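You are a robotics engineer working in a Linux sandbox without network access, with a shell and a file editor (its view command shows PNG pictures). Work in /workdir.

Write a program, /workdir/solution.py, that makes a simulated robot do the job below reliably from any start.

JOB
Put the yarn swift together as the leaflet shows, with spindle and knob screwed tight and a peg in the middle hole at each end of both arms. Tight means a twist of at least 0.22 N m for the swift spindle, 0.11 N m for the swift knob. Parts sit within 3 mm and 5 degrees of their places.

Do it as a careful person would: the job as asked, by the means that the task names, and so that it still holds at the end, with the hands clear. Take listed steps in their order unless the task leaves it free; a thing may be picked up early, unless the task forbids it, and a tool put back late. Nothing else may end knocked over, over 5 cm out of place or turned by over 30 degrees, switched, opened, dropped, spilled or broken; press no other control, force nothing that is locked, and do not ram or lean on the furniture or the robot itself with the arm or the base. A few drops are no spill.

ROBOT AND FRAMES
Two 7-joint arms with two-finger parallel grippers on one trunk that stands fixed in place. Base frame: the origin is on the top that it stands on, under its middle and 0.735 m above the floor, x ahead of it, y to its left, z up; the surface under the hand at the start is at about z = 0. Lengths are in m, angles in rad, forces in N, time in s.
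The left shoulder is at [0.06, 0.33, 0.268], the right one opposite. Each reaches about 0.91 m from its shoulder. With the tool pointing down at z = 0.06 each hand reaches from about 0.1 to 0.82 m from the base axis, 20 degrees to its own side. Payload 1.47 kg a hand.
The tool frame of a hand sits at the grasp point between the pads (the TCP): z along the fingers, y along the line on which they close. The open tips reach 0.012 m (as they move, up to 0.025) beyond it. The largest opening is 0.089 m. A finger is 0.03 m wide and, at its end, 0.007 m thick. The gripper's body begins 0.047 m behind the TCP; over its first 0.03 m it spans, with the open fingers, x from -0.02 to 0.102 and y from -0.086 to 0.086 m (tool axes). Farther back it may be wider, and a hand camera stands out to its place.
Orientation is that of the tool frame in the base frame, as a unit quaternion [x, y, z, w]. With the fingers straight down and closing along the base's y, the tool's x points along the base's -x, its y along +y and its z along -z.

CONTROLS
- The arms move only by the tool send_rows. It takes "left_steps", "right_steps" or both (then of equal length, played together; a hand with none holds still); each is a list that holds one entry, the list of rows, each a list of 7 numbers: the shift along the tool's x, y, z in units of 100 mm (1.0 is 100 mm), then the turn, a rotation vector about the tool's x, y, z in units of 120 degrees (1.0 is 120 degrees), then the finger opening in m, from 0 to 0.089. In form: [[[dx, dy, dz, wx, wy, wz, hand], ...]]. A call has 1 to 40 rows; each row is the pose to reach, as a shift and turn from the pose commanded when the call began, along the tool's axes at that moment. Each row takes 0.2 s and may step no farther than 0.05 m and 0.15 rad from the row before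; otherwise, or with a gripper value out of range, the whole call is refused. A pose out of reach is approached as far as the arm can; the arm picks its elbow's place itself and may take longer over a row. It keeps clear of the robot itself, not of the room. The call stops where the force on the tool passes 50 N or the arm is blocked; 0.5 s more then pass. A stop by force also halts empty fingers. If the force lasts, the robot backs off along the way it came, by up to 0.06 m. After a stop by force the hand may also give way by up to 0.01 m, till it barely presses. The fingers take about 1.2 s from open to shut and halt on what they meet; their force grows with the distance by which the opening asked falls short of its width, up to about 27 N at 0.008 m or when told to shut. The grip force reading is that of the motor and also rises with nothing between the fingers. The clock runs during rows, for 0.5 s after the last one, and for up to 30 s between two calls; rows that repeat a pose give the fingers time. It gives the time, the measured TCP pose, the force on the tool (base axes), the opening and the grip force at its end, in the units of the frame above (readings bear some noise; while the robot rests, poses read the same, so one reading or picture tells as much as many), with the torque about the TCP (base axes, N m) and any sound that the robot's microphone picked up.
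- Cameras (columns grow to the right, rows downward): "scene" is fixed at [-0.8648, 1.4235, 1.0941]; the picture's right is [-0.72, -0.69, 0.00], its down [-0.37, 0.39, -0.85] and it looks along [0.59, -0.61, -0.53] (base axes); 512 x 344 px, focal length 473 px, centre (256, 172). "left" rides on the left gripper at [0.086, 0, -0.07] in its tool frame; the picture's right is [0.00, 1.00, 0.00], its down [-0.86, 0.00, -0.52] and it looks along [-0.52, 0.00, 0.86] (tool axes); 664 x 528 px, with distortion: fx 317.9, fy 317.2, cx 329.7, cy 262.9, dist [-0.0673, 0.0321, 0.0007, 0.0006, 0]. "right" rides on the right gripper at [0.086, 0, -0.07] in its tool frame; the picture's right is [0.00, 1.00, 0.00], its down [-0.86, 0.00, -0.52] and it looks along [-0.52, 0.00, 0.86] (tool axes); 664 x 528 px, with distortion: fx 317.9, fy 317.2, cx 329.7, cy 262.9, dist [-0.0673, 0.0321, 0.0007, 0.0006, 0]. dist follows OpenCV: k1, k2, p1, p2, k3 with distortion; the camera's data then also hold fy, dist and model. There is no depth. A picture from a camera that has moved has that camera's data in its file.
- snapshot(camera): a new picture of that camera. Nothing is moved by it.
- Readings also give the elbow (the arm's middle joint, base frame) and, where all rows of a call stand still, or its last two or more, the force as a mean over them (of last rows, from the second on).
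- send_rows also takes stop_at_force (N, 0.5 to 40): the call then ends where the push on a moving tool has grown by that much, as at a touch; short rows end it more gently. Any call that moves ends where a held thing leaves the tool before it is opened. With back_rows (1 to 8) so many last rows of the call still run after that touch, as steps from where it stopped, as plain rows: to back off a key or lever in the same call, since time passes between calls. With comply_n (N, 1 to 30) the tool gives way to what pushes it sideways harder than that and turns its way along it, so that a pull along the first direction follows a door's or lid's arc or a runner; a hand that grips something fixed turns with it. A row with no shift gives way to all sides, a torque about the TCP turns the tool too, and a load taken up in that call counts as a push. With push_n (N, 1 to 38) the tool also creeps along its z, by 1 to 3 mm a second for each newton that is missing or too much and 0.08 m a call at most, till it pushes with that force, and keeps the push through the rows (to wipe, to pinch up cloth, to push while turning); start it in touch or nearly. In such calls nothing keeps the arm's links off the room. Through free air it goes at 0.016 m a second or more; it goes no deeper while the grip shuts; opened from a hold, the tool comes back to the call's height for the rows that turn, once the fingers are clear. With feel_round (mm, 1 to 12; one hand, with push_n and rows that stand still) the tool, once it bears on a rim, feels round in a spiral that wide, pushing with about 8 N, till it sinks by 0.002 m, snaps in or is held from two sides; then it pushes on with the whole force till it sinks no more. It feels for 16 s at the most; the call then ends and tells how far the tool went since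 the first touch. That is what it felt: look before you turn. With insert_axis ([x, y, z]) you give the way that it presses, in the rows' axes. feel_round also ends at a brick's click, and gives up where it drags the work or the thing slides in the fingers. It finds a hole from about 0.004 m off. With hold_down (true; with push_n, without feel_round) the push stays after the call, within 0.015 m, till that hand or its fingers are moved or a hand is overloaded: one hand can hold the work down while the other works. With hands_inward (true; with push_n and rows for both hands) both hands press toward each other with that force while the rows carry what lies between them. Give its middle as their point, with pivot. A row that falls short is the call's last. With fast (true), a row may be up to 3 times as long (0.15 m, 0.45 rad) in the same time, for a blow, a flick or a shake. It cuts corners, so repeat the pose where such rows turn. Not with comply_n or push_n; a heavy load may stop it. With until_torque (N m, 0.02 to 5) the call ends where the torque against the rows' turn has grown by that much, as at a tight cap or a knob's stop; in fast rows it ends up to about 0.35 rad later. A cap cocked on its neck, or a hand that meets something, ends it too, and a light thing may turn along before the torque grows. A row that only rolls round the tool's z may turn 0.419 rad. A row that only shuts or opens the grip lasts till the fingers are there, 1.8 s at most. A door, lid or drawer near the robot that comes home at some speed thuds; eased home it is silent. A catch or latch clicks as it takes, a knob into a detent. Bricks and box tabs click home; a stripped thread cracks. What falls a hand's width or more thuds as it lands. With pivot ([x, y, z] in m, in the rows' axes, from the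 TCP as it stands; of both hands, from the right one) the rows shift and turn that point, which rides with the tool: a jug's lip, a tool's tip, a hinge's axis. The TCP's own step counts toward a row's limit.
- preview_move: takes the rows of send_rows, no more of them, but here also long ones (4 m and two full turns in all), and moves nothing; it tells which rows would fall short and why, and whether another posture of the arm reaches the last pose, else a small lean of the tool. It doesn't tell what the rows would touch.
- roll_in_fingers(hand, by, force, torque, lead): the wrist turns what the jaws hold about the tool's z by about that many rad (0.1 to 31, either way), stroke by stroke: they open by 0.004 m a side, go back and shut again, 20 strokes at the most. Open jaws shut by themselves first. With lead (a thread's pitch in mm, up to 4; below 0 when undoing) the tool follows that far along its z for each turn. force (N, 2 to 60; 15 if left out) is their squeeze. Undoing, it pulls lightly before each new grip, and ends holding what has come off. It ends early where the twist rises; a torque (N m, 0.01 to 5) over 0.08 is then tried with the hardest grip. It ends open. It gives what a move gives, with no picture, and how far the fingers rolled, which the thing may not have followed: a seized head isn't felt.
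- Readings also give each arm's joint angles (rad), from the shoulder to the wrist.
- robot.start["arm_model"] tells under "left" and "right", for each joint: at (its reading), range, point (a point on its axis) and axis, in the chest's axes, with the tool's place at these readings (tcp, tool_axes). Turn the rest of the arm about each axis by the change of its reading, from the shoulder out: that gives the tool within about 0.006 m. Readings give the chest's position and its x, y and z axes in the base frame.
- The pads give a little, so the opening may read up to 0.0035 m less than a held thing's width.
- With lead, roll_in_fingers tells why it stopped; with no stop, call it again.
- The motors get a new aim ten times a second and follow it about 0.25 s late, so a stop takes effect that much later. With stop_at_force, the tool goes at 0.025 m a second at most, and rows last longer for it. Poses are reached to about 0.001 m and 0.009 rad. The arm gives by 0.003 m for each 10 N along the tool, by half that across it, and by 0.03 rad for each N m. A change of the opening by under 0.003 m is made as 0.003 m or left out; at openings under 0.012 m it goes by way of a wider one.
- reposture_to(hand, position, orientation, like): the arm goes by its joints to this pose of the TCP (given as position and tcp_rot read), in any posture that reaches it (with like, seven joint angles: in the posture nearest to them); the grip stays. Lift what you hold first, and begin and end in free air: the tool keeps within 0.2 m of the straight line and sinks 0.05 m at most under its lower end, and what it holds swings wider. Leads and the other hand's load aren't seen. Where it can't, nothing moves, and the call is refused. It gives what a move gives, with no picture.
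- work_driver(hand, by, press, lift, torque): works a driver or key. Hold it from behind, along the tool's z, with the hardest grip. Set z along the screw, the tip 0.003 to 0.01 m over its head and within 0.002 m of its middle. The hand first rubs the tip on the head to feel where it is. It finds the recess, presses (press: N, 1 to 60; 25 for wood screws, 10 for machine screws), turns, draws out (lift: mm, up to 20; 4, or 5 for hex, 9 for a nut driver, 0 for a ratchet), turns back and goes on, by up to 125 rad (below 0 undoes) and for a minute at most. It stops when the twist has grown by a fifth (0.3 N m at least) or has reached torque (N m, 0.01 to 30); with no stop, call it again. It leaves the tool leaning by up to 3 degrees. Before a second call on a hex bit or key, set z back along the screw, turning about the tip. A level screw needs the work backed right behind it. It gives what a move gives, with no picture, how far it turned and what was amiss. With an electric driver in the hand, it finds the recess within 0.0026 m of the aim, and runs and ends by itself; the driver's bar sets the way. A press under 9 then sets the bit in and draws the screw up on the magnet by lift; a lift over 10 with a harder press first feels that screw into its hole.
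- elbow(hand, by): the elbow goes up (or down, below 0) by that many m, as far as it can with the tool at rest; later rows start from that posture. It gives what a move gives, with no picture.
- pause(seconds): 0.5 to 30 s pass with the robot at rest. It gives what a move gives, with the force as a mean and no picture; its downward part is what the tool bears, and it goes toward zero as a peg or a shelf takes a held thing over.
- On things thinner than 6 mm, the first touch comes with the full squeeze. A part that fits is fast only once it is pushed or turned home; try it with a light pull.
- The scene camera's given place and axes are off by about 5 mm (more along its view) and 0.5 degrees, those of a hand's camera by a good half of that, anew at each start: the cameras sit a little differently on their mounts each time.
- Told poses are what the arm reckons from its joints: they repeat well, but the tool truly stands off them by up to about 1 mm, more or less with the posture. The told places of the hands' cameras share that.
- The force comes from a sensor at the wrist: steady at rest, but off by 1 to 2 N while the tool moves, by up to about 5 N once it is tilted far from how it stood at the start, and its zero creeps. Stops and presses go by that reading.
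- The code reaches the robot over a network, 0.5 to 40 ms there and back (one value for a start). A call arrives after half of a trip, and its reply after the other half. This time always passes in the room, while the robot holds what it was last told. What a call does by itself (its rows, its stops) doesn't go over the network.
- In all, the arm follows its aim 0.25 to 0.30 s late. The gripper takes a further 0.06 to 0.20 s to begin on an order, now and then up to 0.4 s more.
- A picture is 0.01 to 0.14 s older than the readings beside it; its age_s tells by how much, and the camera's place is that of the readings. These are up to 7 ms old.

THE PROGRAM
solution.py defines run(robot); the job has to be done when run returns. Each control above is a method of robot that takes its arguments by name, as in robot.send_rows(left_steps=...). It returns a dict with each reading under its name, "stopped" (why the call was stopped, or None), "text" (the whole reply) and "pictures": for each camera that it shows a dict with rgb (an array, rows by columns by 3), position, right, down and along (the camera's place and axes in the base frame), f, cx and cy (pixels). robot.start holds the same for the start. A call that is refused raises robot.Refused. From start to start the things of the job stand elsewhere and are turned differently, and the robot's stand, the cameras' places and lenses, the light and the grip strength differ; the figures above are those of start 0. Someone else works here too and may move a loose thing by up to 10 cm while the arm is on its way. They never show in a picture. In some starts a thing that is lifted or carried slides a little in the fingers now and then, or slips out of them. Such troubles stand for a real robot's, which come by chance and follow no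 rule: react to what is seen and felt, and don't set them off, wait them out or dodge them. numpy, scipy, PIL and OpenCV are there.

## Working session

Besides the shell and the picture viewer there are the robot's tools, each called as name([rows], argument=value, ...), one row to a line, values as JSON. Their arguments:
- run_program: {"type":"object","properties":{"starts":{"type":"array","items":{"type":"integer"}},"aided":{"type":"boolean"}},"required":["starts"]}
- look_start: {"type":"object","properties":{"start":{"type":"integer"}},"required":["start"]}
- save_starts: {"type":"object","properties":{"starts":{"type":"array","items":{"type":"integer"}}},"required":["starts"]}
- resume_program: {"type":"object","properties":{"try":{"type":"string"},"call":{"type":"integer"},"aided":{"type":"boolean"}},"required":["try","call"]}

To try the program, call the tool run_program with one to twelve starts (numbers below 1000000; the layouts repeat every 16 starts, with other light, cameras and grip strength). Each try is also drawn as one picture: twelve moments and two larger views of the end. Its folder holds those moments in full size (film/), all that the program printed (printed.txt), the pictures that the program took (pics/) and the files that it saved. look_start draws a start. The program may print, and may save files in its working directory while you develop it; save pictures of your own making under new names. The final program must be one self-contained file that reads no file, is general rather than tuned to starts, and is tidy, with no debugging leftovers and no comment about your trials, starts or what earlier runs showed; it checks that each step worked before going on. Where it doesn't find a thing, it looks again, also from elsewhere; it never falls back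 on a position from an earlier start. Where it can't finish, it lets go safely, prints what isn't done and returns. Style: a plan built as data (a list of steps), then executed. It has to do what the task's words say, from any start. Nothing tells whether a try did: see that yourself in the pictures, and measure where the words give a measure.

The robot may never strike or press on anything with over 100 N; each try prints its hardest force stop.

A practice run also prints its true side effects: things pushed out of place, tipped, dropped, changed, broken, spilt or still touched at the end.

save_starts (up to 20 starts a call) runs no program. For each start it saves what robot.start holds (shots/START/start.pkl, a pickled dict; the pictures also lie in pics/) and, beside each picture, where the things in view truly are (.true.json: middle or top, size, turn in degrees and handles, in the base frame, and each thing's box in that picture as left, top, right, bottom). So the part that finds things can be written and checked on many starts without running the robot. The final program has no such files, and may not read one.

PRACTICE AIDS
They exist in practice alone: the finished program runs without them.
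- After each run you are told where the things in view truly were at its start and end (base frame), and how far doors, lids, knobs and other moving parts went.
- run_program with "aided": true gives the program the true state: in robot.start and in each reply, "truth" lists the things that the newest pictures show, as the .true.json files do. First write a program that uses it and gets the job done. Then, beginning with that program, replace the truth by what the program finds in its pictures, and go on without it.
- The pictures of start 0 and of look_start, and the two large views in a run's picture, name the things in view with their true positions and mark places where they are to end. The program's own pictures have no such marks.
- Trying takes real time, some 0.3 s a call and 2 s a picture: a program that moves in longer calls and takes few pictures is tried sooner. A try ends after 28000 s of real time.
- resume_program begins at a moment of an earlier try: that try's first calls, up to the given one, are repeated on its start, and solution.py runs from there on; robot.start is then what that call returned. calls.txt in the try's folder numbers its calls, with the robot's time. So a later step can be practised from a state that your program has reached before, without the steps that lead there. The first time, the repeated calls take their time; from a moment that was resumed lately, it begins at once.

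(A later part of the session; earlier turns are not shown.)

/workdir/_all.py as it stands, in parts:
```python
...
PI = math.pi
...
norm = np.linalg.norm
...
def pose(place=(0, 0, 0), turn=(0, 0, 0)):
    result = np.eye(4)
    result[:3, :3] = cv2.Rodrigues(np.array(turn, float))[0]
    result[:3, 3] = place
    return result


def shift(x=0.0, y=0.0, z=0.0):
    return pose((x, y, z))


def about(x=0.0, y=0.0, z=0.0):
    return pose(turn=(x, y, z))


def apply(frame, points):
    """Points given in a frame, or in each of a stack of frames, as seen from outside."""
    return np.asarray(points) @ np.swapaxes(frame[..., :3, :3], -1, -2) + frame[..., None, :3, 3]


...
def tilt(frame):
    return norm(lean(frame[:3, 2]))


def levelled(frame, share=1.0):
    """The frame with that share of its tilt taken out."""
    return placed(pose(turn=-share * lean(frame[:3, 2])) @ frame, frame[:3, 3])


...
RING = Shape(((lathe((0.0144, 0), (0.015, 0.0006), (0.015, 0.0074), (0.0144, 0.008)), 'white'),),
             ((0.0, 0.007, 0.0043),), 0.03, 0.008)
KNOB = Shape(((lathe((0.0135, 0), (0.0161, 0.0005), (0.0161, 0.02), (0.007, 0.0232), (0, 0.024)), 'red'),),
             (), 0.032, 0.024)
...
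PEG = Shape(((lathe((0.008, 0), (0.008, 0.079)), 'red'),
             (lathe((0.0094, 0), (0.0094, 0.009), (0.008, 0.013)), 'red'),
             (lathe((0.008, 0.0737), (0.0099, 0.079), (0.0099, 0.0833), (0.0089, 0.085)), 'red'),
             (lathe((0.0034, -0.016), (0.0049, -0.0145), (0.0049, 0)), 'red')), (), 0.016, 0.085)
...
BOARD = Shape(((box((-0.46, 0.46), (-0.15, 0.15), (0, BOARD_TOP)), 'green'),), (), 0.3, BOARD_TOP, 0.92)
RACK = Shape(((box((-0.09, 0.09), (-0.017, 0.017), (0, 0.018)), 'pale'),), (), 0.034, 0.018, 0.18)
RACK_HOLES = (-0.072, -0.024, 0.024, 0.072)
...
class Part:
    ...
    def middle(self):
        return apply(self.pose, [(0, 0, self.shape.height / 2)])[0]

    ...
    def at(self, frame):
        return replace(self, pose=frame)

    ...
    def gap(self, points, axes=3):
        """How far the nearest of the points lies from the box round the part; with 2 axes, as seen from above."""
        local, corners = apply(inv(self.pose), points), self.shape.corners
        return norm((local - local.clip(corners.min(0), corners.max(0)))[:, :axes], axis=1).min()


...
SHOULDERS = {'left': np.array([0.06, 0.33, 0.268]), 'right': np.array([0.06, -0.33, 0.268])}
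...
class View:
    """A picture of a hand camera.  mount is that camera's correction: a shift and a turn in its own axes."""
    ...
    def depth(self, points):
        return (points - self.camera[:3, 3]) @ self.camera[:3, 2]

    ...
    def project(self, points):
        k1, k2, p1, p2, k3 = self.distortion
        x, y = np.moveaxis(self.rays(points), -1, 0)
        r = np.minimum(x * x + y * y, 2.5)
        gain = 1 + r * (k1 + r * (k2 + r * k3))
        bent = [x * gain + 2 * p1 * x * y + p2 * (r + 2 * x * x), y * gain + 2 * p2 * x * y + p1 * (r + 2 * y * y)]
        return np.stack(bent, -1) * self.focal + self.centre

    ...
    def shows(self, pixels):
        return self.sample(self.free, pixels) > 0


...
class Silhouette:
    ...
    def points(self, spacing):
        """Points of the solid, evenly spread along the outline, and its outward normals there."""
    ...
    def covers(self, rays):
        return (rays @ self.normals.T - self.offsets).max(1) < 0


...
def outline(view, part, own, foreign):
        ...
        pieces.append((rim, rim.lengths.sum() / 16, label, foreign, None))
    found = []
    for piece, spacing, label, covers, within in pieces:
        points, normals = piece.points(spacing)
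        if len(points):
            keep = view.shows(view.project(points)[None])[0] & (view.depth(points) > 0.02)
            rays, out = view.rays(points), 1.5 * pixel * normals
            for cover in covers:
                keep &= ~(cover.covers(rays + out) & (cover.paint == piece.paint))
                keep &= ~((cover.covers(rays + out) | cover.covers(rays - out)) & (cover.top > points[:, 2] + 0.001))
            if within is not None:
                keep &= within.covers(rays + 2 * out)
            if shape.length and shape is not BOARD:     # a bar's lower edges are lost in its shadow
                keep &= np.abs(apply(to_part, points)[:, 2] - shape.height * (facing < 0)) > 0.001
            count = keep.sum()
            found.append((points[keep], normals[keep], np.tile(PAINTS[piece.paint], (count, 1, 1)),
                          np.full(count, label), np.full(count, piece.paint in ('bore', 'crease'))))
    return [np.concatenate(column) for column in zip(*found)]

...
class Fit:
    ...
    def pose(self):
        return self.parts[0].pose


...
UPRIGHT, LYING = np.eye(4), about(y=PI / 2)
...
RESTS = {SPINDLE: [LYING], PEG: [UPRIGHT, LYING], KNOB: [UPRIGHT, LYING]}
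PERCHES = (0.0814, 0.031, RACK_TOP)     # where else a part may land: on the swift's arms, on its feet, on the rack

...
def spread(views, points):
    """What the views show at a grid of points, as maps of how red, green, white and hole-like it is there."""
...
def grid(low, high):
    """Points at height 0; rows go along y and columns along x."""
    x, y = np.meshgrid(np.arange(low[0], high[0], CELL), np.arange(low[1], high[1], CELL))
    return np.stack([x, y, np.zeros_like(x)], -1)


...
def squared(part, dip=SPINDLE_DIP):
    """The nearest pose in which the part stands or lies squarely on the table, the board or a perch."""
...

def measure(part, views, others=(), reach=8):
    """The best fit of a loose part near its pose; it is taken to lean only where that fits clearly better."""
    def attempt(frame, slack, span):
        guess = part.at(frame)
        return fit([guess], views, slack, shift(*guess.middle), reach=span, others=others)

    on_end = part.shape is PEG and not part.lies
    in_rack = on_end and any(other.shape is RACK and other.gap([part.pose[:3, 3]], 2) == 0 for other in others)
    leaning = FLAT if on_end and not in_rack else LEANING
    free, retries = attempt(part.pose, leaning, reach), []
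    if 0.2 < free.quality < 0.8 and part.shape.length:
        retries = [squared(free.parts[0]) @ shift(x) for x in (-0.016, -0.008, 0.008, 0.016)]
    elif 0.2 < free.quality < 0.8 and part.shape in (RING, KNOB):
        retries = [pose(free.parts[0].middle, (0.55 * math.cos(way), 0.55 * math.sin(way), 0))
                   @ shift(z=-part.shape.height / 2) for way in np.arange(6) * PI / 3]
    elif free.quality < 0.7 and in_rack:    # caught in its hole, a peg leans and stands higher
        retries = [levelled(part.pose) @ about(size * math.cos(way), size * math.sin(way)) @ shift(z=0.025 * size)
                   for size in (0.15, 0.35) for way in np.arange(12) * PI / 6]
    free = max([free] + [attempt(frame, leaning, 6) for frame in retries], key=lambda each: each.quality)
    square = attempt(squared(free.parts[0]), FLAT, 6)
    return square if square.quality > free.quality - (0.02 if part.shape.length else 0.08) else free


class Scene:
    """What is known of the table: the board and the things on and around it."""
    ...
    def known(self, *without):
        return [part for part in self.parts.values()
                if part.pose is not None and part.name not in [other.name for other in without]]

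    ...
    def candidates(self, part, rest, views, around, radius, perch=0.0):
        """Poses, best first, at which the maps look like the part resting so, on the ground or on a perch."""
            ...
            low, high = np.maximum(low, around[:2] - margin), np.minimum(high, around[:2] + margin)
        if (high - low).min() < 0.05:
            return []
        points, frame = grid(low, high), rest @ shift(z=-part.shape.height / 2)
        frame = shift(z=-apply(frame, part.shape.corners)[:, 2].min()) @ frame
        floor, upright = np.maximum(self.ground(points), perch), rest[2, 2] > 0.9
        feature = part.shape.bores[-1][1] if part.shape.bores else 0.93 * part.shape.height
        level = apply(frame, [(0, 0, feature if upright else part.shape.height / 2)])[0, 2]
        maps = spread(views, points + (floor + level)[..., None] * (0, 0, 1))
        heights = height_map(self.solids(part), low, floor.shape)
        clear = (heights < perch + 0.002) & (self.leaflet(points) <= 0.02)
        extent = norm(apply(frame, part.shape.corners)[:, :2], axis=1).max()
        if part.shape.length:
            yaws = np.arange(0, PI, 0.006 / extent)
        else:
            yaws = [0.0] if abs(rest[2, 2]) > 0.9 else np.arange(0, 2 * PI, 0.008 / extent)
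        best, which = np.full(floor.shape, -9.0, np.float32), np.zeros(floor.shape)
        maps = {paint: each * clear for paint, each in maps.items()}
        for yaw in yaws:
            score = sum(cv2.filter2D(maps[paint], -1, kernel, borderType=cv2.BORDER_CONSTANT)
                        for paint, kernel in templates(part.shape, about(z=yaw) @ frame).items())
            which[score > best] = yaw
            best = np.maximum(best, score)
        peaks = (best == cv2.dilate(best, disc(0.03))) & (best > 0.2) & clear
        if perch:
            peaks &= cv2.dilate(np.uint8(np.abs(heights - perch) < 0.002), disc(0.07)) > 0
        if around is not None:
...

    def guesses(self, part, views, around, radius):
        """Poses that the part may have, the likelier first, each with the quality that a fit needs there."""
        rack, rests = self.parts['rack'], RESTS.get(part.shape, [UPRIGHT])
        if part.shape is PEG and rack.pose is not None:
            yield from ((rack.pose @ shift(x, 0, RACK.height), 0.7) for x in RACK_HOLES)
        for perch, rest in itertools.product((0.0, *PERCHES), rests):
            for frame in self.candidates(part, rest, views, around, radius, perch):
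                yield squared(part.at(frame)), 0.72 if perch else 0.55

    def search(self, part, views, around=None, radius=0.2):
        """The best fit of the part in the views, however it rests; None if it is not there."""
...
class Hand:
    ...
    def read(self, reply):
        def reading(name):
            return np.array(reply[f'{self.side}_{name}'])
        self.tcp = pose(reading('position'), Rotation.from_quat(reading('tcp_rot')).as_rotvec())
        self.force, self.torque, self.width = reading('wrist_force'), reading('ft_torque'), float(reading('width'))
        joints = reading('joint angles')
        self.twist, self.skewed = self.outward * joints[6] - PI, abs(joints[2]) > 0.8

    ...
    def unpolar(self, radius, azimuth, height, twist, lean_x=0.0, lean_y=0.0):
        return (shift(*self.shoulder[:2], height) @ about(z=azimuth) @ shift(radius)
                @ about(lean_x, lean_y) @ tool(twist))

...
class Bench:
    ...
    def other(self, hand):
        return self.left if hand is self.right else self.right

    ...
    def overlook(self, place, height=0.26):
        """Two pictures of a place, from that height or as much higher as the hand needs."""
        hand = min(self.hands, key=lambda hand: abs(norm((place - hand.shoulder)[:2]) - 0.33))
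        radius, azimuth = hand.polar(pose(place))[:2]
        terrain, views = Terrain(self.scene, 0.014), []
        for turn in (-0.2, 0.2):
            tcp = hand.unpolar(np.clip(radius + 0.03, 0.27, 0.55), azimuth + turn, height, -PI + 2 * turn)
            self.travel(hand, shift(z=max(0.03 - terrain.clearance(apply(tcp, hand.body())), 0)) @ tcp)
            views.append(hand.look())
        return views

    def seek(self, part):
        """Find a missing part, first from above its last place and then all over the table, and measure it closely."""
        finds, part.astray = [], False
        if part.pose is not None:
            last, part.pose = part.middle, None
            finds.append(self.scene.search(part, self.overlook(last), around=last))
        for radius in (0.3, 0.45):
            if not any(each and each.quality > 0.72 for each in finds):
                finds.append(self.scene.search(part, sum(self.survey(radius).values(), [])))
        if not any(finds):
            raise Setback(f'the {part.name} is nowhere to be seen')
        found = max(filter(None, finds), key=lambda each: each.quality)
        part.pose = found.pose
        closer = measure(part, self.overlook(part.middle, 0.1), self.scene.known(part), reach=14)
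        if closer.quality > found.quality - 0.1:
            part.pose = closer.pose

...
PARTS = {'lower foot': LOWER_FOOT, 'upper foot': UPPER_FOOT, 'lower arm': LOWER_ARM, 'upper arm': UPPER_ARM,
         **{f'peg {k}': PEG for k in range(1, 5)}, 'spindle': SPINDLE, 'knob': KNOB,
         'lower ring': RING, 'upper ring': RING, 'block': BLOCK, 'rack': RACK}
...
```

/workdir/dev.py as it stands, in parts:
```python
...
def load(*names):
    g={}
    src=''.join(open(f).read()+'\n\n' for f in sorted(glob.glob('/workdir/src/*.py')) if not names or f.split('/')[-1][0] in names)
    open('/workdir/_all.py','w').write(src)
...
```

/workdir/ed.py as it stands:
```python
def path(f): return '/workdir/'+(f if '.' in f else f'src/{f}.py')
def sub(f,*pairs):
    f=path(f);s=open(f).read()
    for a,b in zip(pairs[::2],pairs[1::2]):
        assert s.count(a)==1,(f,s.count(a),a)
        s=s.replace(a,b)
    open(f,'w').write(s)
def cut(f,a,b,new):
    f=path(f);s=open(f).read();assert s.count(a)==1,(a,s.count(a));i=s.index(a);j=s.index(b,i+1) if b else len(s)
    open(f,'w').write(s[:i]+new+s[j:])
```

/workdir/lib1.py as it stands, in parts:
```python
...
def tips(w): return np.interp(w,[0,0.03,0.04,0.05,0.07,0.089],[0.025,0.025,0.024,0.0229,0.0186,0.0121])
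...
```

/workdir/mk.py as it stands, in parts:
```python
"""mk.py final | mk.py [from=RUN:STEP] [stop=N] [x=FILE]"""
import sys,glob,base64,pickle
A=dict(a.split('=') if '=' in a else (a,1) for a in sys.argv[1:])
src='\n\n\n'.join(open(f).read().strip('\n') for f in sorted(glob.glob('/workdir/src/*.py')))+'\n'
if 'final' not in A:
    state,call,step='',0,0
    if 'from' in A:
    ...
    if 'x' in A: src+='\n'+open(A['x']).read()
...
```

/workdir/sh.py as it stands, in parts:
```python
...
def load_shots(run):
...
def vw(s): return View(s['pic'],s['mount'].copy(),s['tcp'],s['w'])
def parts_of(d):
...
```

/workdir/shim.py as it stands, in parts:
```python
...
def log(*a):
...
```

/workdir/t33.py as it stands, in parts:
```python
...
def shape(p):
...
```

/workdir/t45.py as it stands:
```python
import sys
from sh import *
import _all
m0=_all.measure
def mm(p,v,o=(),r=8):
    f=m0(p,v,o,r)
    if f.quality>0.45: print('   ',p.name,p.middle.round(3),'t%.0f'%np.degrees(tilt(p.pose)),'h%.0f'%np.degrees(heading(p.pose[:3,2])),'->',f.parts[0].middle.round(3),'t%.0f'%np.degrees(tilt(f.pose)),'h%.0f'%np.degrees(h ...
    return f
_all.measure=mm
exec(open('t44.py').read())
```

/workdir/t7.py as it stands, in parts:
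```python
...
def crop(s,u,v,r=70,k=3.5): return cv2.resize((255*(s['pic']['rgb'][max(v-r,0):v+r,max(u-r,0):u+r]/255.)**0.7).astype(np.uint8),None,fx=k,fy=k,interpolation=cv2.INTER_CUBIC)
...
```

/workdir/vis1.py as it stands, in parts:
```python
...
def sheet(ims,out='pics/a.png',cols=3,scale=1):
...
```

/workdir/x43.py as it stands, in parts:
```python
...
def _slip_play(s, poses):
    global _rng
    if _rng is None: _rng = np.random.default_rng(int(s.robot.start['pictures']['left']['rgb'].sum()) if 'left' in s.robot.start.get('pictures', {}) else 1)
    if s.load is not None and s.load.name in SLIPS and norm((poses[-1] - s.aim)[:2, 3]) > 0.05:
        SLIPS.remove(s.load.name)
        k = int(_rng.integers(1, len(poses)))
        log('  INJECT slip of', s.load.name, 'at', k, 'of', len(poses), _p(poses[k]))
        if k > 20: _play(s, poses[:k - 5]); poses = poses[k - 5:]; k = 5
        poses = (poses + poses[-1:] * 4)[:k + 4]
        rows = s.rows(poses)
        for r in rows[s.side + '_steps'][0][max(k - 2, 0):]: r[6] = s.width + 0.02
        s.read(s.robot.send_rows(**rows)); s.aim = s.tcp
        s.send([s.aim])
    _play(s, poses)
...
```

View /workdir/pics/a.png

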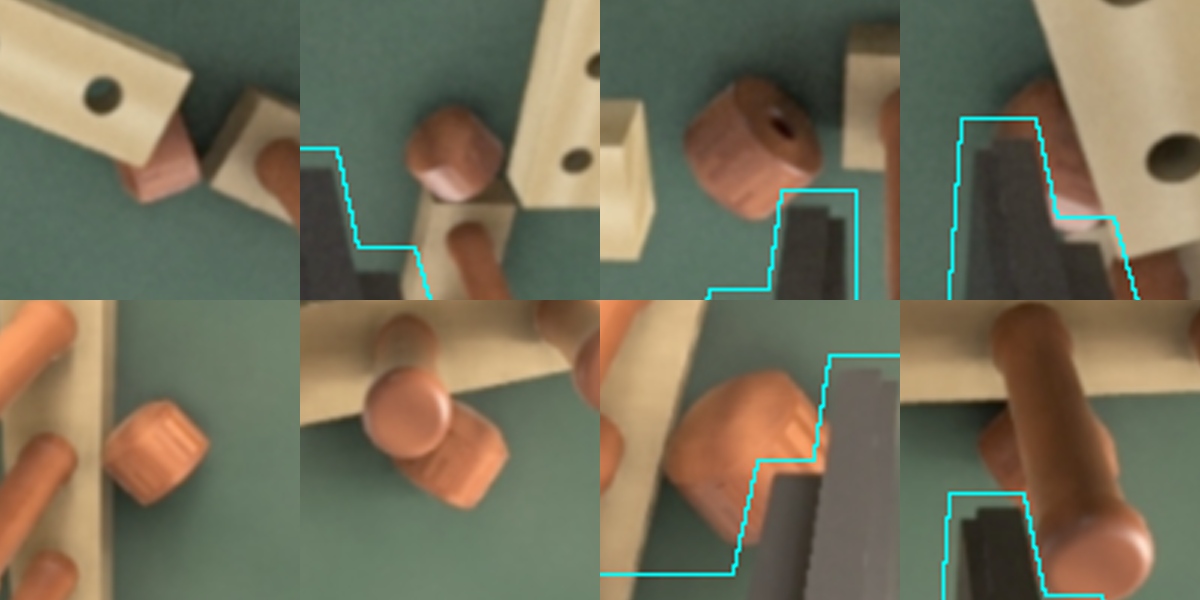

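```bash
cd /workdir && for d in runs/0{17,20,27,32,37,41,42}_*; do grep -h "slipped" $d/printed.txt | sed "s/.*the \(.*\) slipped.*/\1/" | tr '\n' ',' | sed "s|^|$(basename $d) |; s/$/; /"; done; echo; ls -d runs/0{17,20,27,32,37,41,42}_* | wc -l; grep -h "slipped" runs/*/printed.txt | grep -v "knob\|peg" | sed "s/.*the \(.*\) slipped.*/\1/" | sort | uniq -c; grep "slipped" runs/*/printed.txt | grep "knob\|peg\|upper ring" | grep -v "^runs/04[34]" | cut -c1-90; ls runs | wc -l
```

```text
020_start17 upper foot,spindle,; 020_start25 spindle,; 020_start30 spindle,; 032_start34 upper foot,upper foot,; 032_start36 lower ring,upper ring,; 032_start41 spindle,lower ring,; 032_start44 upper foot,upper ring,; 032_start45 upper foot,; 037_start47 lower ring,; 037_start51 upper foot,upper foot,; 041_start73 upper foot,lower ring,; 042_start75 peg 4,; 042_start77 lower arm,; 
67
      1 lower arm
      4 lower ring
      4 spindle
      1 upper arm
      9 upper foot
      2 upper ring
runs/032_start36/printed.txt:put upper ring: the upper ring slipped out of the left hand
runs/032_start44/printed.txt:put upper ring: the upper ring slipped out of the left hand
runs/042_start75/printed.txt:put peg 4: the peg 4 slipped out of the left hand
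117
```

```bash
cd /workdir && python - <<'E'
from ed import *
sub('c_find',"""    elif 0.2 < free.quality < 0.8 and part.shape in (RING, KNOB):
        retries = [pose(free.parts[0].middle, (0.55 * math.cos(way), 0.55 * math.sin(way), 0))
                   @ shift(z=-part.shape.height / 2) for way in np.arange(6) * PI / 3]
""","""    elif 0.2 < free.quality < 0.88 and part.shape in (RING, KNOB):
        retries = [pose(free.parts[0].middle) @ turn @ shift(z=-part.shape.height / 2)
                   for turn in tips(0.55, 6) + tips(PI / 2, 12 * (part.shape is KNOB and free.quality > 0.5))]
""","""        retries = [levelled(part.pose) @ about(size * math.cos(way), size * math.sin(way)) @ shift(z=0.025 * size)
                   for size in (0.15, 0.35) for way in np.arange(12) * PI / 6]
""","""        retries = [levelled(part.pose) @ turn @ shift(z=0.025 * tilt(turn)) for turn in tips(0.15, 12) + tips(0.35, 12)]
""","""def measure(part""","""def tips(angle, count):
    \"\"\"Turns that tip a thing over by the angle, in so many directions.\"\"\"
    return [about(angle * math.cos(way), angle * math.sin(way)) for way in np.linspace(0, 2 * PI, count, endpoint=False)]


def measure(part""")
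sub('e_work',"""            tcp = hand.unpolar(np.clip(radius + 0.03, 0.27, 0.55), azimuth + turn, height, -PI + 2 * turn)
""","""            tcp = hand.unpolar(np.clip(radius + 0.4 * height - 0.075, 0.27, 0.55), azimuth + turn, height, 2 * turn - PI)
""")
E
python t45.py 044_start87 044_start92| tail -8; ls t*.py | tr '\n' ' '; head -12 t3[0-5].py | cut -c1-200 | grep -v "^from\|^import\|^$" | head -60
```

```text
    upper foot [0.334 0.43  0.02 ] t0 h0 -> [0.333 0.431 0.02 ] t0 h82 q0.99 2
044_start87 upper foot q0.99 [0.333 0.431 0.02 ] t0 err [ 0.3 -1.2  0.9] t 1 1s
    upper arm [ 0.404 -0.195  0.018] t0 h0 -> [ 0.405 -0.194  0.018] t0 h-49 q1.00 2
044_start87 upper arm q1.00 [ 0.405 -0.194  0.018] t0 err [0.5 0.5 0.1] t 180 1s
    knob [ 0.276 -0.165  0.021] t0 h0 -> [ 0.276 -0.167  0.025] t90 h135 q0.96 2
044_start87 knob q0.96 [ 0.276 -0.167  0.025] t90 err [-0.   0.4  0.1] t 90 1s
    knob [ 0.306 -0.515  0.021] t0 h0 -> [ 0.306 -0.515  0.025] t90 h-43 q0.99 2
044_start92 knob q0.99 [ 0.306 -0.515  0.025] t90 err [ 0.3 -1.1  0.1] t 90 1s
t1.py t10.py t11.py t12.py t13.py t14.py t15.py t16.py t17.py t18.py t19.py t2.py t20.py t21.py t22.py t23.py t24.py t25.py t26.py t27.py t28.py t29.py t3.py t30.py t31.py t32.py t33.py t34.py t35.py t36.py t37.py t4.py t42.py t44.py t45.py t5.py t6.py t7.py t8.py t9.py tab.py ==> t30.py <==
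O=pickle.load(open(f'runs/{sys.argv[1]}/reach.pkl','rb'))
D={}
for o in O:
    t=o[5]
    if t.startswith('every'): c=' OK '
    elif t=='noroute': c=' nr '
    elif t.startswith('refused'): c=' rf '
    else:
        m=re.search(r'row (\d+): ([^;]*); short by ([\d.]+) m',t)
        k={'the arm would meet':'b','the arm is stretch':'s','joint':'j'}
        c=next((v for q,v in k.items() if m.group(2).startswith(q)),'?')
==> t31.py <==
for run in ('032_start39','032_start47'):
    J=job_at(run,9);p=J.parts['upper ring'];seat=J.seat(PLAN[9])
    print(run,p.middle,{n:q.middle.round(3).tolist() for n,q in J.parts.items() if n in('block',) and q.pose is not None})
    O=sorted(J.grasp_options(p,seat,J.hands),key=lambda o:o.cost);print(len(O))
    for o in O[:40]:
        try: r=len(J.route(o.hand,o.hover))
        except Setback: r=None
        print(o.hand.side[0],'%.2f'%o.cost,o.hand.polar(o.tcp).round(2),o.opening,r)
==> t32.py <==
out=[]
for d in sorted(glob.glob('runs/032_*'))+sorted(glob.glob('runs/020_*')):
    L=open(d+'/log.txt').read().split('\n');S=None;cur=None
    for l in L:
        m=re.search(r'shot (\d+)',l)
        if m: cur=int(m.group(1))
        m=re.match(r"\s+!? ?(locate|close_on|sight_load|in_place) ",l)
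        if m:
            if S is None: S=pickle.load(open(d+'/shots.pkl','rb'))
            if cur>=len(S): continue
==> t33.py <==
O=[o for o in pickle.load(open('/tmp/loads.pkl','rb')) if o['name']=='knob' and o['kind'] in('close_on','locate') and o['run'][:3]=='032' and 'after' in o and tilt(o['after']['knob'][0])<0.05]
for o in O: o['pic']['rgb']=cv2.imdecode(o['pic']['rgb'],1);o['v']=vw(o)
print(len(O))
def shape(p):
    r0,zc,R,zr,z1,z2=np.array(p)/1000
    return Shape(((lathe((r0,0),(R,zc),(R,zr),(0.0125,z1),(0.007,z2),(0,0.024)),'red'),),(),0.032,0.024)
def score(p,show=0):
    sh=shape(p);t=[];c=[];E=[]
    for o in O:
        P=parts_of(o['before']);k=P.pop('knob');T=o['after']['knob'][0].copy();T=squared(k.at(T))
==> t34.py <==
L=[s for s in pickle.load(open('/tmp/loads.pkl','rb')) if s['kind']=='sight_load']
class H: pass
for s in L[int(sys.argv[1])::2]:
    if s['pic']['rgb'].ndim<3: s['pic']['rgb']=cv2.imdecode(s['pic']['rgb'],1)
    P=parts_of(s['before']);B=Bench.__new__(Bench);B.scene=Scene(P.values());h=H();h.load=P[s['load']];h.tcp=s['tcp'];p0=h.load.pose;t0=time.time()
    F=[];f0=_all.fit
    def ff(*a,**k): F.append(f0(*a,**k));return F[-1]
    _all.fit=ff
    try: B.sight_load(h,vw(s));ok=''
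    except Setback: ok='FAIL'
==> t35.py <==
L=[s for s in pickle.load(open('/tmp/loads.pkl','rb')) if s['name']=='knob' and s['run'][:3]=='032']
class H: pass
ims=[]
for s in L:
    if s['pic']['rgb'].ndim<3: s['pic']['rgb']=cv2.imdecode(s['pic']['rgb'],1)
```

```bash
cd /workdir && nproc && cat > t46.py <<'E'
"""t46.py k n : regression of the stock search and of locate over logged runs"""
from sh import *
import re
def check(tag,p,f,T):
    key={'lower foot':'lower swift foot','upper foot':'upper swift foot'}.get(p.name,[w for w in p.name.split() if w not in('lower','upper')][0])
    T=[x for x in T if key in x['name']]
    if not T: return
    if f is None: print(tag,p.name,'NONE');return
    c=p.shape.corners;mid=apply(f.pose,[(c.min(0)+c.max(0))/2])[0];x=min(T,key=lambda x:norm(x['centre']-mid));t=np.degrees(tilt(f.pose))
    if norm(mid-x['centre'])>0.004 or min(abs(t-x['tilt']),abs(180-t-x['tilt']))>14 or f.quality<0.7: print(tag,p.name,'q%.2f'%f.quality,((mid-x['centre'])*1000).round(1),'t%.0f/%d'%(t,x['tilt']),x['centre'],flush=True)
runs=sorted(d.split('/')[-1] for n in ('037','041','042','044') for d in glob.glob(f'runs/{n}_*'))[int(sys.argv[1])::int(sys.argv[2])]
tt=[]
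for run in runs:
    S=load_shots(run);st=pickle.load(open(f'runs/{run}/state_1.pkl','rb'));M=dict(zip(SHOULDERS,(h['mount'] for h in st['hands'])))
    V=[View(s['pic'],M[s['side']],s['tcp'],s['w']) for s in S[:8]];T=[x for s in S[:8] for x in s['truth'] or []]
    if not T: continue
    t0=time.time();sc=Scene([Part(n,s) for n,s in PARTS.items()],Part('board',BOARD,st['board']));sc.parts['lower foot'].pose=st['parts']['lower foot'][0]
    for p in sc.parts.values():
        if p.shape is not RACK:
            f=sc.search(p,V);check(run+' stock',p,f,T);p.pose=f.pose if f else p.pose
    tt.append(round(time.time()-t0))
    for l in open(f'runs/{run}/log.txt'):
        if 'INJECT' in l: break
        if m:=re.search(r'shot (\d+)',l): cur=int(m[1]);fresh=1
        if l.startswith('    search'): fresh=0
        if (m:=re.match(r"    locate \('([^']*)'",l)) and fresh:
            s=S[cur];P=parts_of(s['before']);p=P.pop(m[1]);check(run+' locate %d'%cur,p,measure(p,[vw(s)],list(P.values()),14),s['truth'])
print(tt)
E
ls runs/041_start64; for k in 0 1; do (python t46.py $k 2 > o$k.txt 2>&1 &) ; done; sleep 400; cat o0.txt o1.txt
```

```text
2
calls.txt
film
film.png
pics
printed.txt
solution.py
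037_start41 stock peg 2 q0.92 [ -4.5 328.6 -21.1] t90/0 [0.34, -0.16, 0.062]
037_start41 stock peg 3 q0.89 [-68.7 734.8 -25.1] t90/0 [0.34, -0.16, 0.062]
037_start41 stock peg 4 q0.96 [ -1.8 226.5 -21.1] t90/0 [0.34, -0.16, 0.062]
037_start41 stock upper ring q0.75 [-1.6 -3.4 -8.9] t34/39 [0.187, 0.552, 0.012]
037_start47 stock peg 3 q0.92 [-10.6 591.4 -21.1] t90/0 [0.34, -0.31, 0.062]
037_start47 stock peg 4 q1.00 [ 19.7 489.  -22.1] t86/0 [0.34, -0.31, 0.062]
037_start47 stock knob q0.80 [ 90.1 474.4  21.1] t36/0 [0.298, -0.361, 0.021]
Traceback (most recent call last):
  File "/workdir/t46.py", line 14, in <module>
    S=load_shots(run);st=pickle.load(open(f'runs/{run}/state_1.pkl','rb'));M=dict(zip(SHOULDERS,(h['mount'] for h in st['hands'])))
  File "/workdir/sh.py", line 5, in load_shots
    S=pickle.load(open(f'/workdir/runs/{run}/shots.pkl','rb'))
                  ~~~~^^^^^^^^^^^^^^^^^^^^^^^^^^^^^^^^^^^^^^^
FileNotFoundError: [Errno 2] No such file or directory: '/workdir/runs/041_start64/shots.pkl'
037_start53 stock upper ring q0.70 [-1.5  6.7 -5.9] t30/37 [0.187, 0.291, 0.012]
Traceback (most recent call last):
  File "/workdir/t46.py", line 14, in <module>
    S=load_shots(run);st=pickle.load(open(f'runs/{run}/state_1.pkl','rb'));M=dict(zip(SHOULDERS,(h['mount'] for h in st['hands'])))
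  File "/workdir/sh.py", line 5, in load_shots
    S=pickle.load(open(f'/workdir/runs/{run}/shots.pkl','rb'))
                  ~~~~^^^^^^^^^^^^^^^^^^^^^^^^^^^^^^^^^^^^^^^
FileNotFoundError: [Errno 2] No such file or directory: '/workdir/runs/041_start65/shots.pkl'
```

```bash
cd /workdir && python - <<'E'
from ed import *
sub('b_see',"""                keep &= ~(cover.covers(rays + out) & (cover.paint == piece.paint))
                keep &= ~((cover.covers(rays + out) | cover.covers(rays - out)) & (cover.top > points[:, 2] + 0.001))
""","""                if cover.paint == piece.paint:      # no edge shows there, or it may be the other part's
                    keep &= ~(cover.covers(rays + out) | cover.covers(rays - 2 * out) & (cover not in own))
                keep &= ~((cover.covers(rays + out) | cover.covers(rays - out)) & (cover.top > points[:, 2] + 0.001))
""")
sub('t46.py',"('037','041','042','044')","('037','042','044')")
E
sed -i "s/^tt=\[\]/tt=[]\nif len(sys.argv)>3: runs=sys.argv[3:]/" t46.py; (python t46.py 0 1 037_start41 > o0.txt 2>&1 &); python t46.py 0 1 037_start47; sleep 5; cat o0.txt; grep "search ('peg" runs/037_start4[17]/log.txt | cut -c1-150
```

```text
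037_start47 stock peg 4 NONE
[37]
runs/037_start41/log.txt:    search ('peg 1', ('q0.98', '(340.0 -303.1 27.0 y-0.3 t0.0)', 'err [ 0.   0.9 -0.5] true [0.34, -0.304, 0.062] y-90 t0')) 
runs/037_start41/log.txt:    search ('peg 2', ('q0.86', '(339.6 -255.2 27.0 y-0.3 t0.0)', 'err [-0.4  0.8 -0.5] true [0.34, -0.256, 0.062] y-90 t0')) 
runs/037_start41/log.txt:    search ('peg 3', ('q0.84', '(339.7 -207.1 27.0 y0.2 t0.0)', 'err [-0.3  0.9 -0.5] true [0.34, -0.208, 0.062] y-90 t0')) 1
runs/037_start41/log.txt:    search ('peg 4', ('q0.88', '(339.6 -159.3 27.0 y0.8 t0.0)', 'err [-0.4  0.7 -0.5] true [0.34, -0.16, 0.062] y-90 t0')) 0.
runs/037_start47/log.txt:    search ('peg 1', ('q0.89', '(341.0 -358.6 27.0 y-1.3 t0.0)', 'err [ 1.  -0.6 -0.5] true [0.34, -0.358, 0.062] y-90 t0')) 
runs/037_start47/log.txt:    search ('peg 2', ('q0.88', '(340.9 -310.5 27.0 y0.8 t0.0)', 'err [ 0.9 -0.5 -0.5] true [0.34, -0.31, 0.062] y-90 t0')) 13
runs/037_start47/log.txt:    search ('peg 3', ('q0.85', '(341.1 -455.1 27.0 y-0.6 t0.0)', 'err [ 1.1 -1.1 -0.5] true [0.34, -0.454, 0.062] y-90 t0')) 
runs/037_start47/log.txt:    search ('peg 4', ('q0.81', '(340.9 -406.7 27.0 y1.0 t0.0)', 'err [ 0.9 -0.7 -0.5] true [0.34, -0.406, 0.062] y-90 t0')) 1
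```

```bash
cd /workdir && cat > t47.py <<'E'
import sys
from sh import *
import _all
m0=_all.measure
def mm(p,v,o=(),r=8):
    f=m0(p,v,o,r)
    if p.shape is PEG and not p.lies and r==6 and p.middle[1]<-0.2: print('   ',p.name,p.middle.round(3),'->',f.parts[0].middle.round(3),'t%.0f'%np.degrees(tilt(f.pose)),'q%.2f'%f.quality,len(v))
    return f
_all.measure=mm
exec(open('t46.py').read())
E
python t47.py 0 1 037_start47; python - <<'E'
from sh import *
S=load_shots('037_start47');st=pickle.load(open(f'runs/037_start47/state_1.pkl','rb'));M=dict(zip(SHOULDERS,(h['mount'] for h in st['hands'])))
V=[View(s['pic'],M[s['side']],s['tcp'],s['w']) for s in S[:8]]
P=[p for p in parts_of(st['parts']).values() if p.shape is PEG]
ims=[crop(v,P,(0.34,-0.38,0.06),r=110,k=2) for v in V[5:8]]
m=spread(V,grid((0.2,-0.55),(0.5,-0.2))+(0,0,0.104))['red'];m2=spread(V,grid((0.2,-0.55),(0.5,-0.2))+(0,0,0.04))['red']
ims+=[cv2.resize((np.dstack([x]*3)*255).astype(np.uint8),None,fx=2.5,fy=2.5) for x in (m,m2,np.minimum(m,m2))]
sheet(ims)
E
```

```text
    peg 1 [ 0.341 -0.357  0.07 ] -> [ 0.341 -0.359  0.069] t0 q0.93 2
    peg 2 [ 0.341 -0.453  0.07 ] -> [ 0.341 -0.455  0.069] t0 q0.86 3
    peg 2 [ 0.331 -0.391  0.07 ] -> [ 0.334 -0.391  0.07 ] t0 q0.29 2
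    peg 2 [ 0.341 -0.309  0.07 ] -> [ 0.341 -0.311  0.069] t0 q0.90 2
    peg 3 [ 0.341 -0.453  0.07 ] -> [ 0.341 -0.455  0.069] t0 q0.86 3
    peg 3 [ 0.331 -0.391  0.07 ] -> [ 0.334 -0.391  0.07 ] t0 q0.29 2
    peg 3 [ 0.359 -0.375  0.07 ] -> [ 0.361 -0.374  0.069] t0 q0.17 3
    peg 3 [ 0.357 -0.339  0.07 ] -> [ 0.354 -0.34   0.069] t0 q0.10 2
    peg 3 [ 0.333 -0.325  0.07 ] -> [ 0.339 -0.326  0.07 ] t0 q0.47 2
    peg 4 [ 0.331 -0.391  0.07 ] -> [ 0.334 -0.391  0.07 ] t0 q0.29 2
    peg 4 [ 0.359 -0.375  0.07 ] -> [ 0.363 -0.37   0.069] t0 q0.15 3
    peg 4 [ 0.357 -0.339  0.07 ] -> [ 0.354 -0.34   0.069] t0 q0.10 2
    peg 4 [ 0.333 -0.325  0.07 ] -> [ 0.339 -0.326  0.07 ] t0 q0.47 2
037_start47 stock peg 4 NONE
[35]
```

View /workdir/pics/a.png

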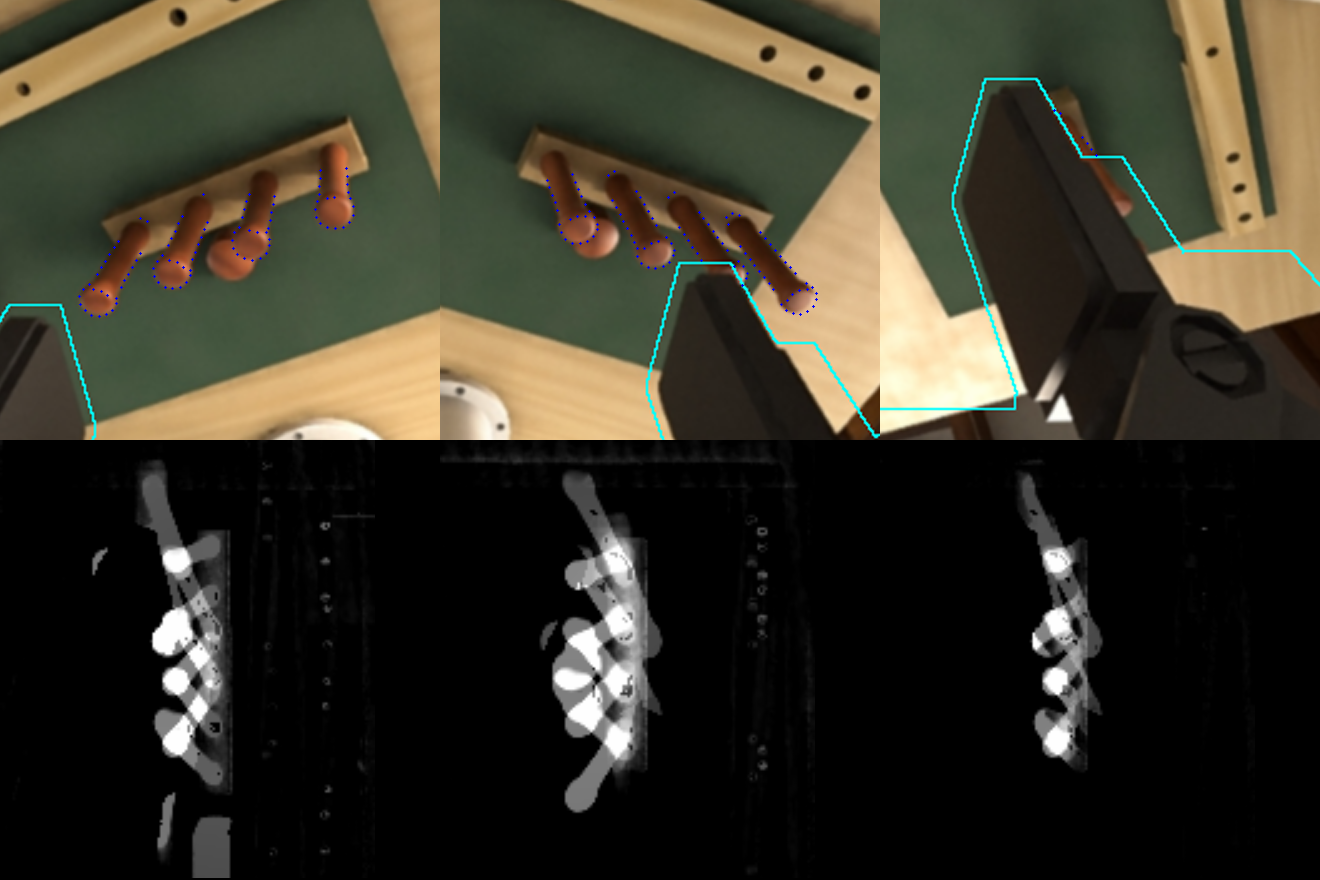

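```bash
cd /workdir && python - <<'E'
from ed import *
sub('c_find',"""        maps = spread(views, points + (floor + level)[..., None] * (0, 0, 1))
""","""        layers = [spread(views, points + (floor + level * share)[..., None] * (0, 0, 1))
                  for share in ((1.0, 0.7, 0.4) if part.shape is PEG and upright else (1.0,))]
""","""        maps = {paint: each * clear for paint, each in maps.items()}
""","""        maps = {paint: clear * np.min([layer[paint] for layer in layers], 0) for paint in layers[0]}
""")
cut('c_find',"    def guesses(self",None,'''    def guesses(self, part, views, around, radius, perch):
        rack = self.parts['rack']
        if part.shape is PEG and rack.pose is not None and not perch:
            yield from (rack.pose @ shift(x, 0, RACK.height) for x in RACK_HOLES)
        for rest in RESTS.get(part.shape, [UPRIGHT]):
            yield from self.candidates(part, rest, views, around, radius, perch)

    def search(self, part, views, around=None, radius=0.2):
        """The best fit of the part in the views, however it rests; None if it is not there."""
        others, best = self.known(part), None
        for perch in (0.0, *PERCHES):
            for frame in self.guesses(part, views, around, radius, perch):
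                guess = part.at(squared(part.at(frame)))
                near = sorted((view for view in views if view.shows(view.project(guess.middle)[None, None]).all()),
                              key=lambda view: norm(view.camera[:3, 3] - guess.middle))[:3]
                found = measure(guess, near, others, 6)
                if found.quality > max(0.8 if perch else 0.55, best.quality if best else 0) and all(
                        other.gap([found.parts[0].middle]) > 0 for other in others):
                    best = found
                    if best.quality > 0.88:
                        break
            if best and best.quality > SURE:
                break
        return best
''')
sub('c_find',"PERCHES = (","SURE = 0.72     # a fit of this quality leaves no doubt that it is the part\nPERCHES = (")
sub('e_work',"each.quality > 0.72","each.quality > SURE")
E
(python t46.py 0 2 > o0.txt 2>&1 &); timeout 570 python t46.py 1 2 > o1.txt 2>&1; cat o0.txt o1.txt
```

```text
037_start41 stock upper ring q0.75 [-1.6 -3.4 -8.9] t34/39 [0.187, 0.552, 0.012]
037_start47 stock knob q0.90 [ 1.4 -2.7 -0.6] t82/0 [0.298, -0.361, 0.021]
042_start76 stock upper ring q0.96 [-0.9  1.6 -4. ] t0/18 [0.175, 0.173, 0.008]
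[14, 25, 21, 14, 14, 14, 14, 16, 16, 16, 15, 20, 21, 15, 19, 15]
037_start53 stock upper ring q0.70 [-1.5  6.7 -5.9] t30/37 [0.187, 0.291, 0.012]
042_start75 locate 131 peg 4 q0.00 [ 0.1 -0.5 -0.1] t90/90 [0.449, 0.121, 0.019]
[14, 14, 14, 14, 21, 14, 18, 16, 26, 31, 17, 16, 16, 16, 16, 14]
```

```bash
cd /workdir && python - <<'E'
from ed import *
sub('c_find',"""        retries = [pose(free.parts[0].middle) @ turn @ shift(z=-part.shape.height / 2)
                   for turn in tips(0.55, 6) + tips(PI / 2, 12 * (part.shape is KNOB and free.quality > 0.5))]
""","""        turns = tips(0.55, 6)
        if part.shape is KNOB and free.quality > 0.35 and views[0].depth(part.middle) < 0.3:
            turns += tips(PI / 2, 12)       # from farther off, it looks alike from all sides
        retries = [pose(free.parts[0].middle) @ turn @ shift(z=-part.shape.height / 2) for turn in turns]
""")
E
sed -i "s/^SLIPS = .*/SLIPS = ['upper ring', 'knob', 'peg 1', 'peg 3', 'peg 4']/; s/_rng.integers(1, len(poses))/_rng.integers(len(poses) \/\/ 4, len(poses))/" x43.py; (python mock.py 6 7 > o1.txt 2>&1 &); python mock.py 0 12; cat o1.txt; python mk.py x=x43.py; rm -rf src_045; cp -r src src_045
```

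```text
The swift is put together.
0 ufoot:L spindle:L/0.4 lring:L(4s) larm:L uarm:R uring:L knob:L peg 1:L peg 2:R [L gap 169] peg 3:L/0.3 peg 4:L [R gap 105] | 290 calls 701s cpu 20
The swift is put together.
12 ufoot:L spindle:L/0.4 lring:L/0.3 larm:L uarm:R uring:L*/0.3 uring:L knob:R*/0.3 knob:R peg 1:R peg 2:R [L gap 105] peg 3:R peg 4:R [L gap 138] | 303 calls 711s cpu 23
The swift is put together.
6 ufoot:L spindle:L/0.4 lring:L(4s) larm:L uarm:R uring:L/0.3 knob:R peg 1:L peg 2:R [L gap 134] peg 3:R peg 4:R [L gap 134] | 292 calls 702s cpu 20
```

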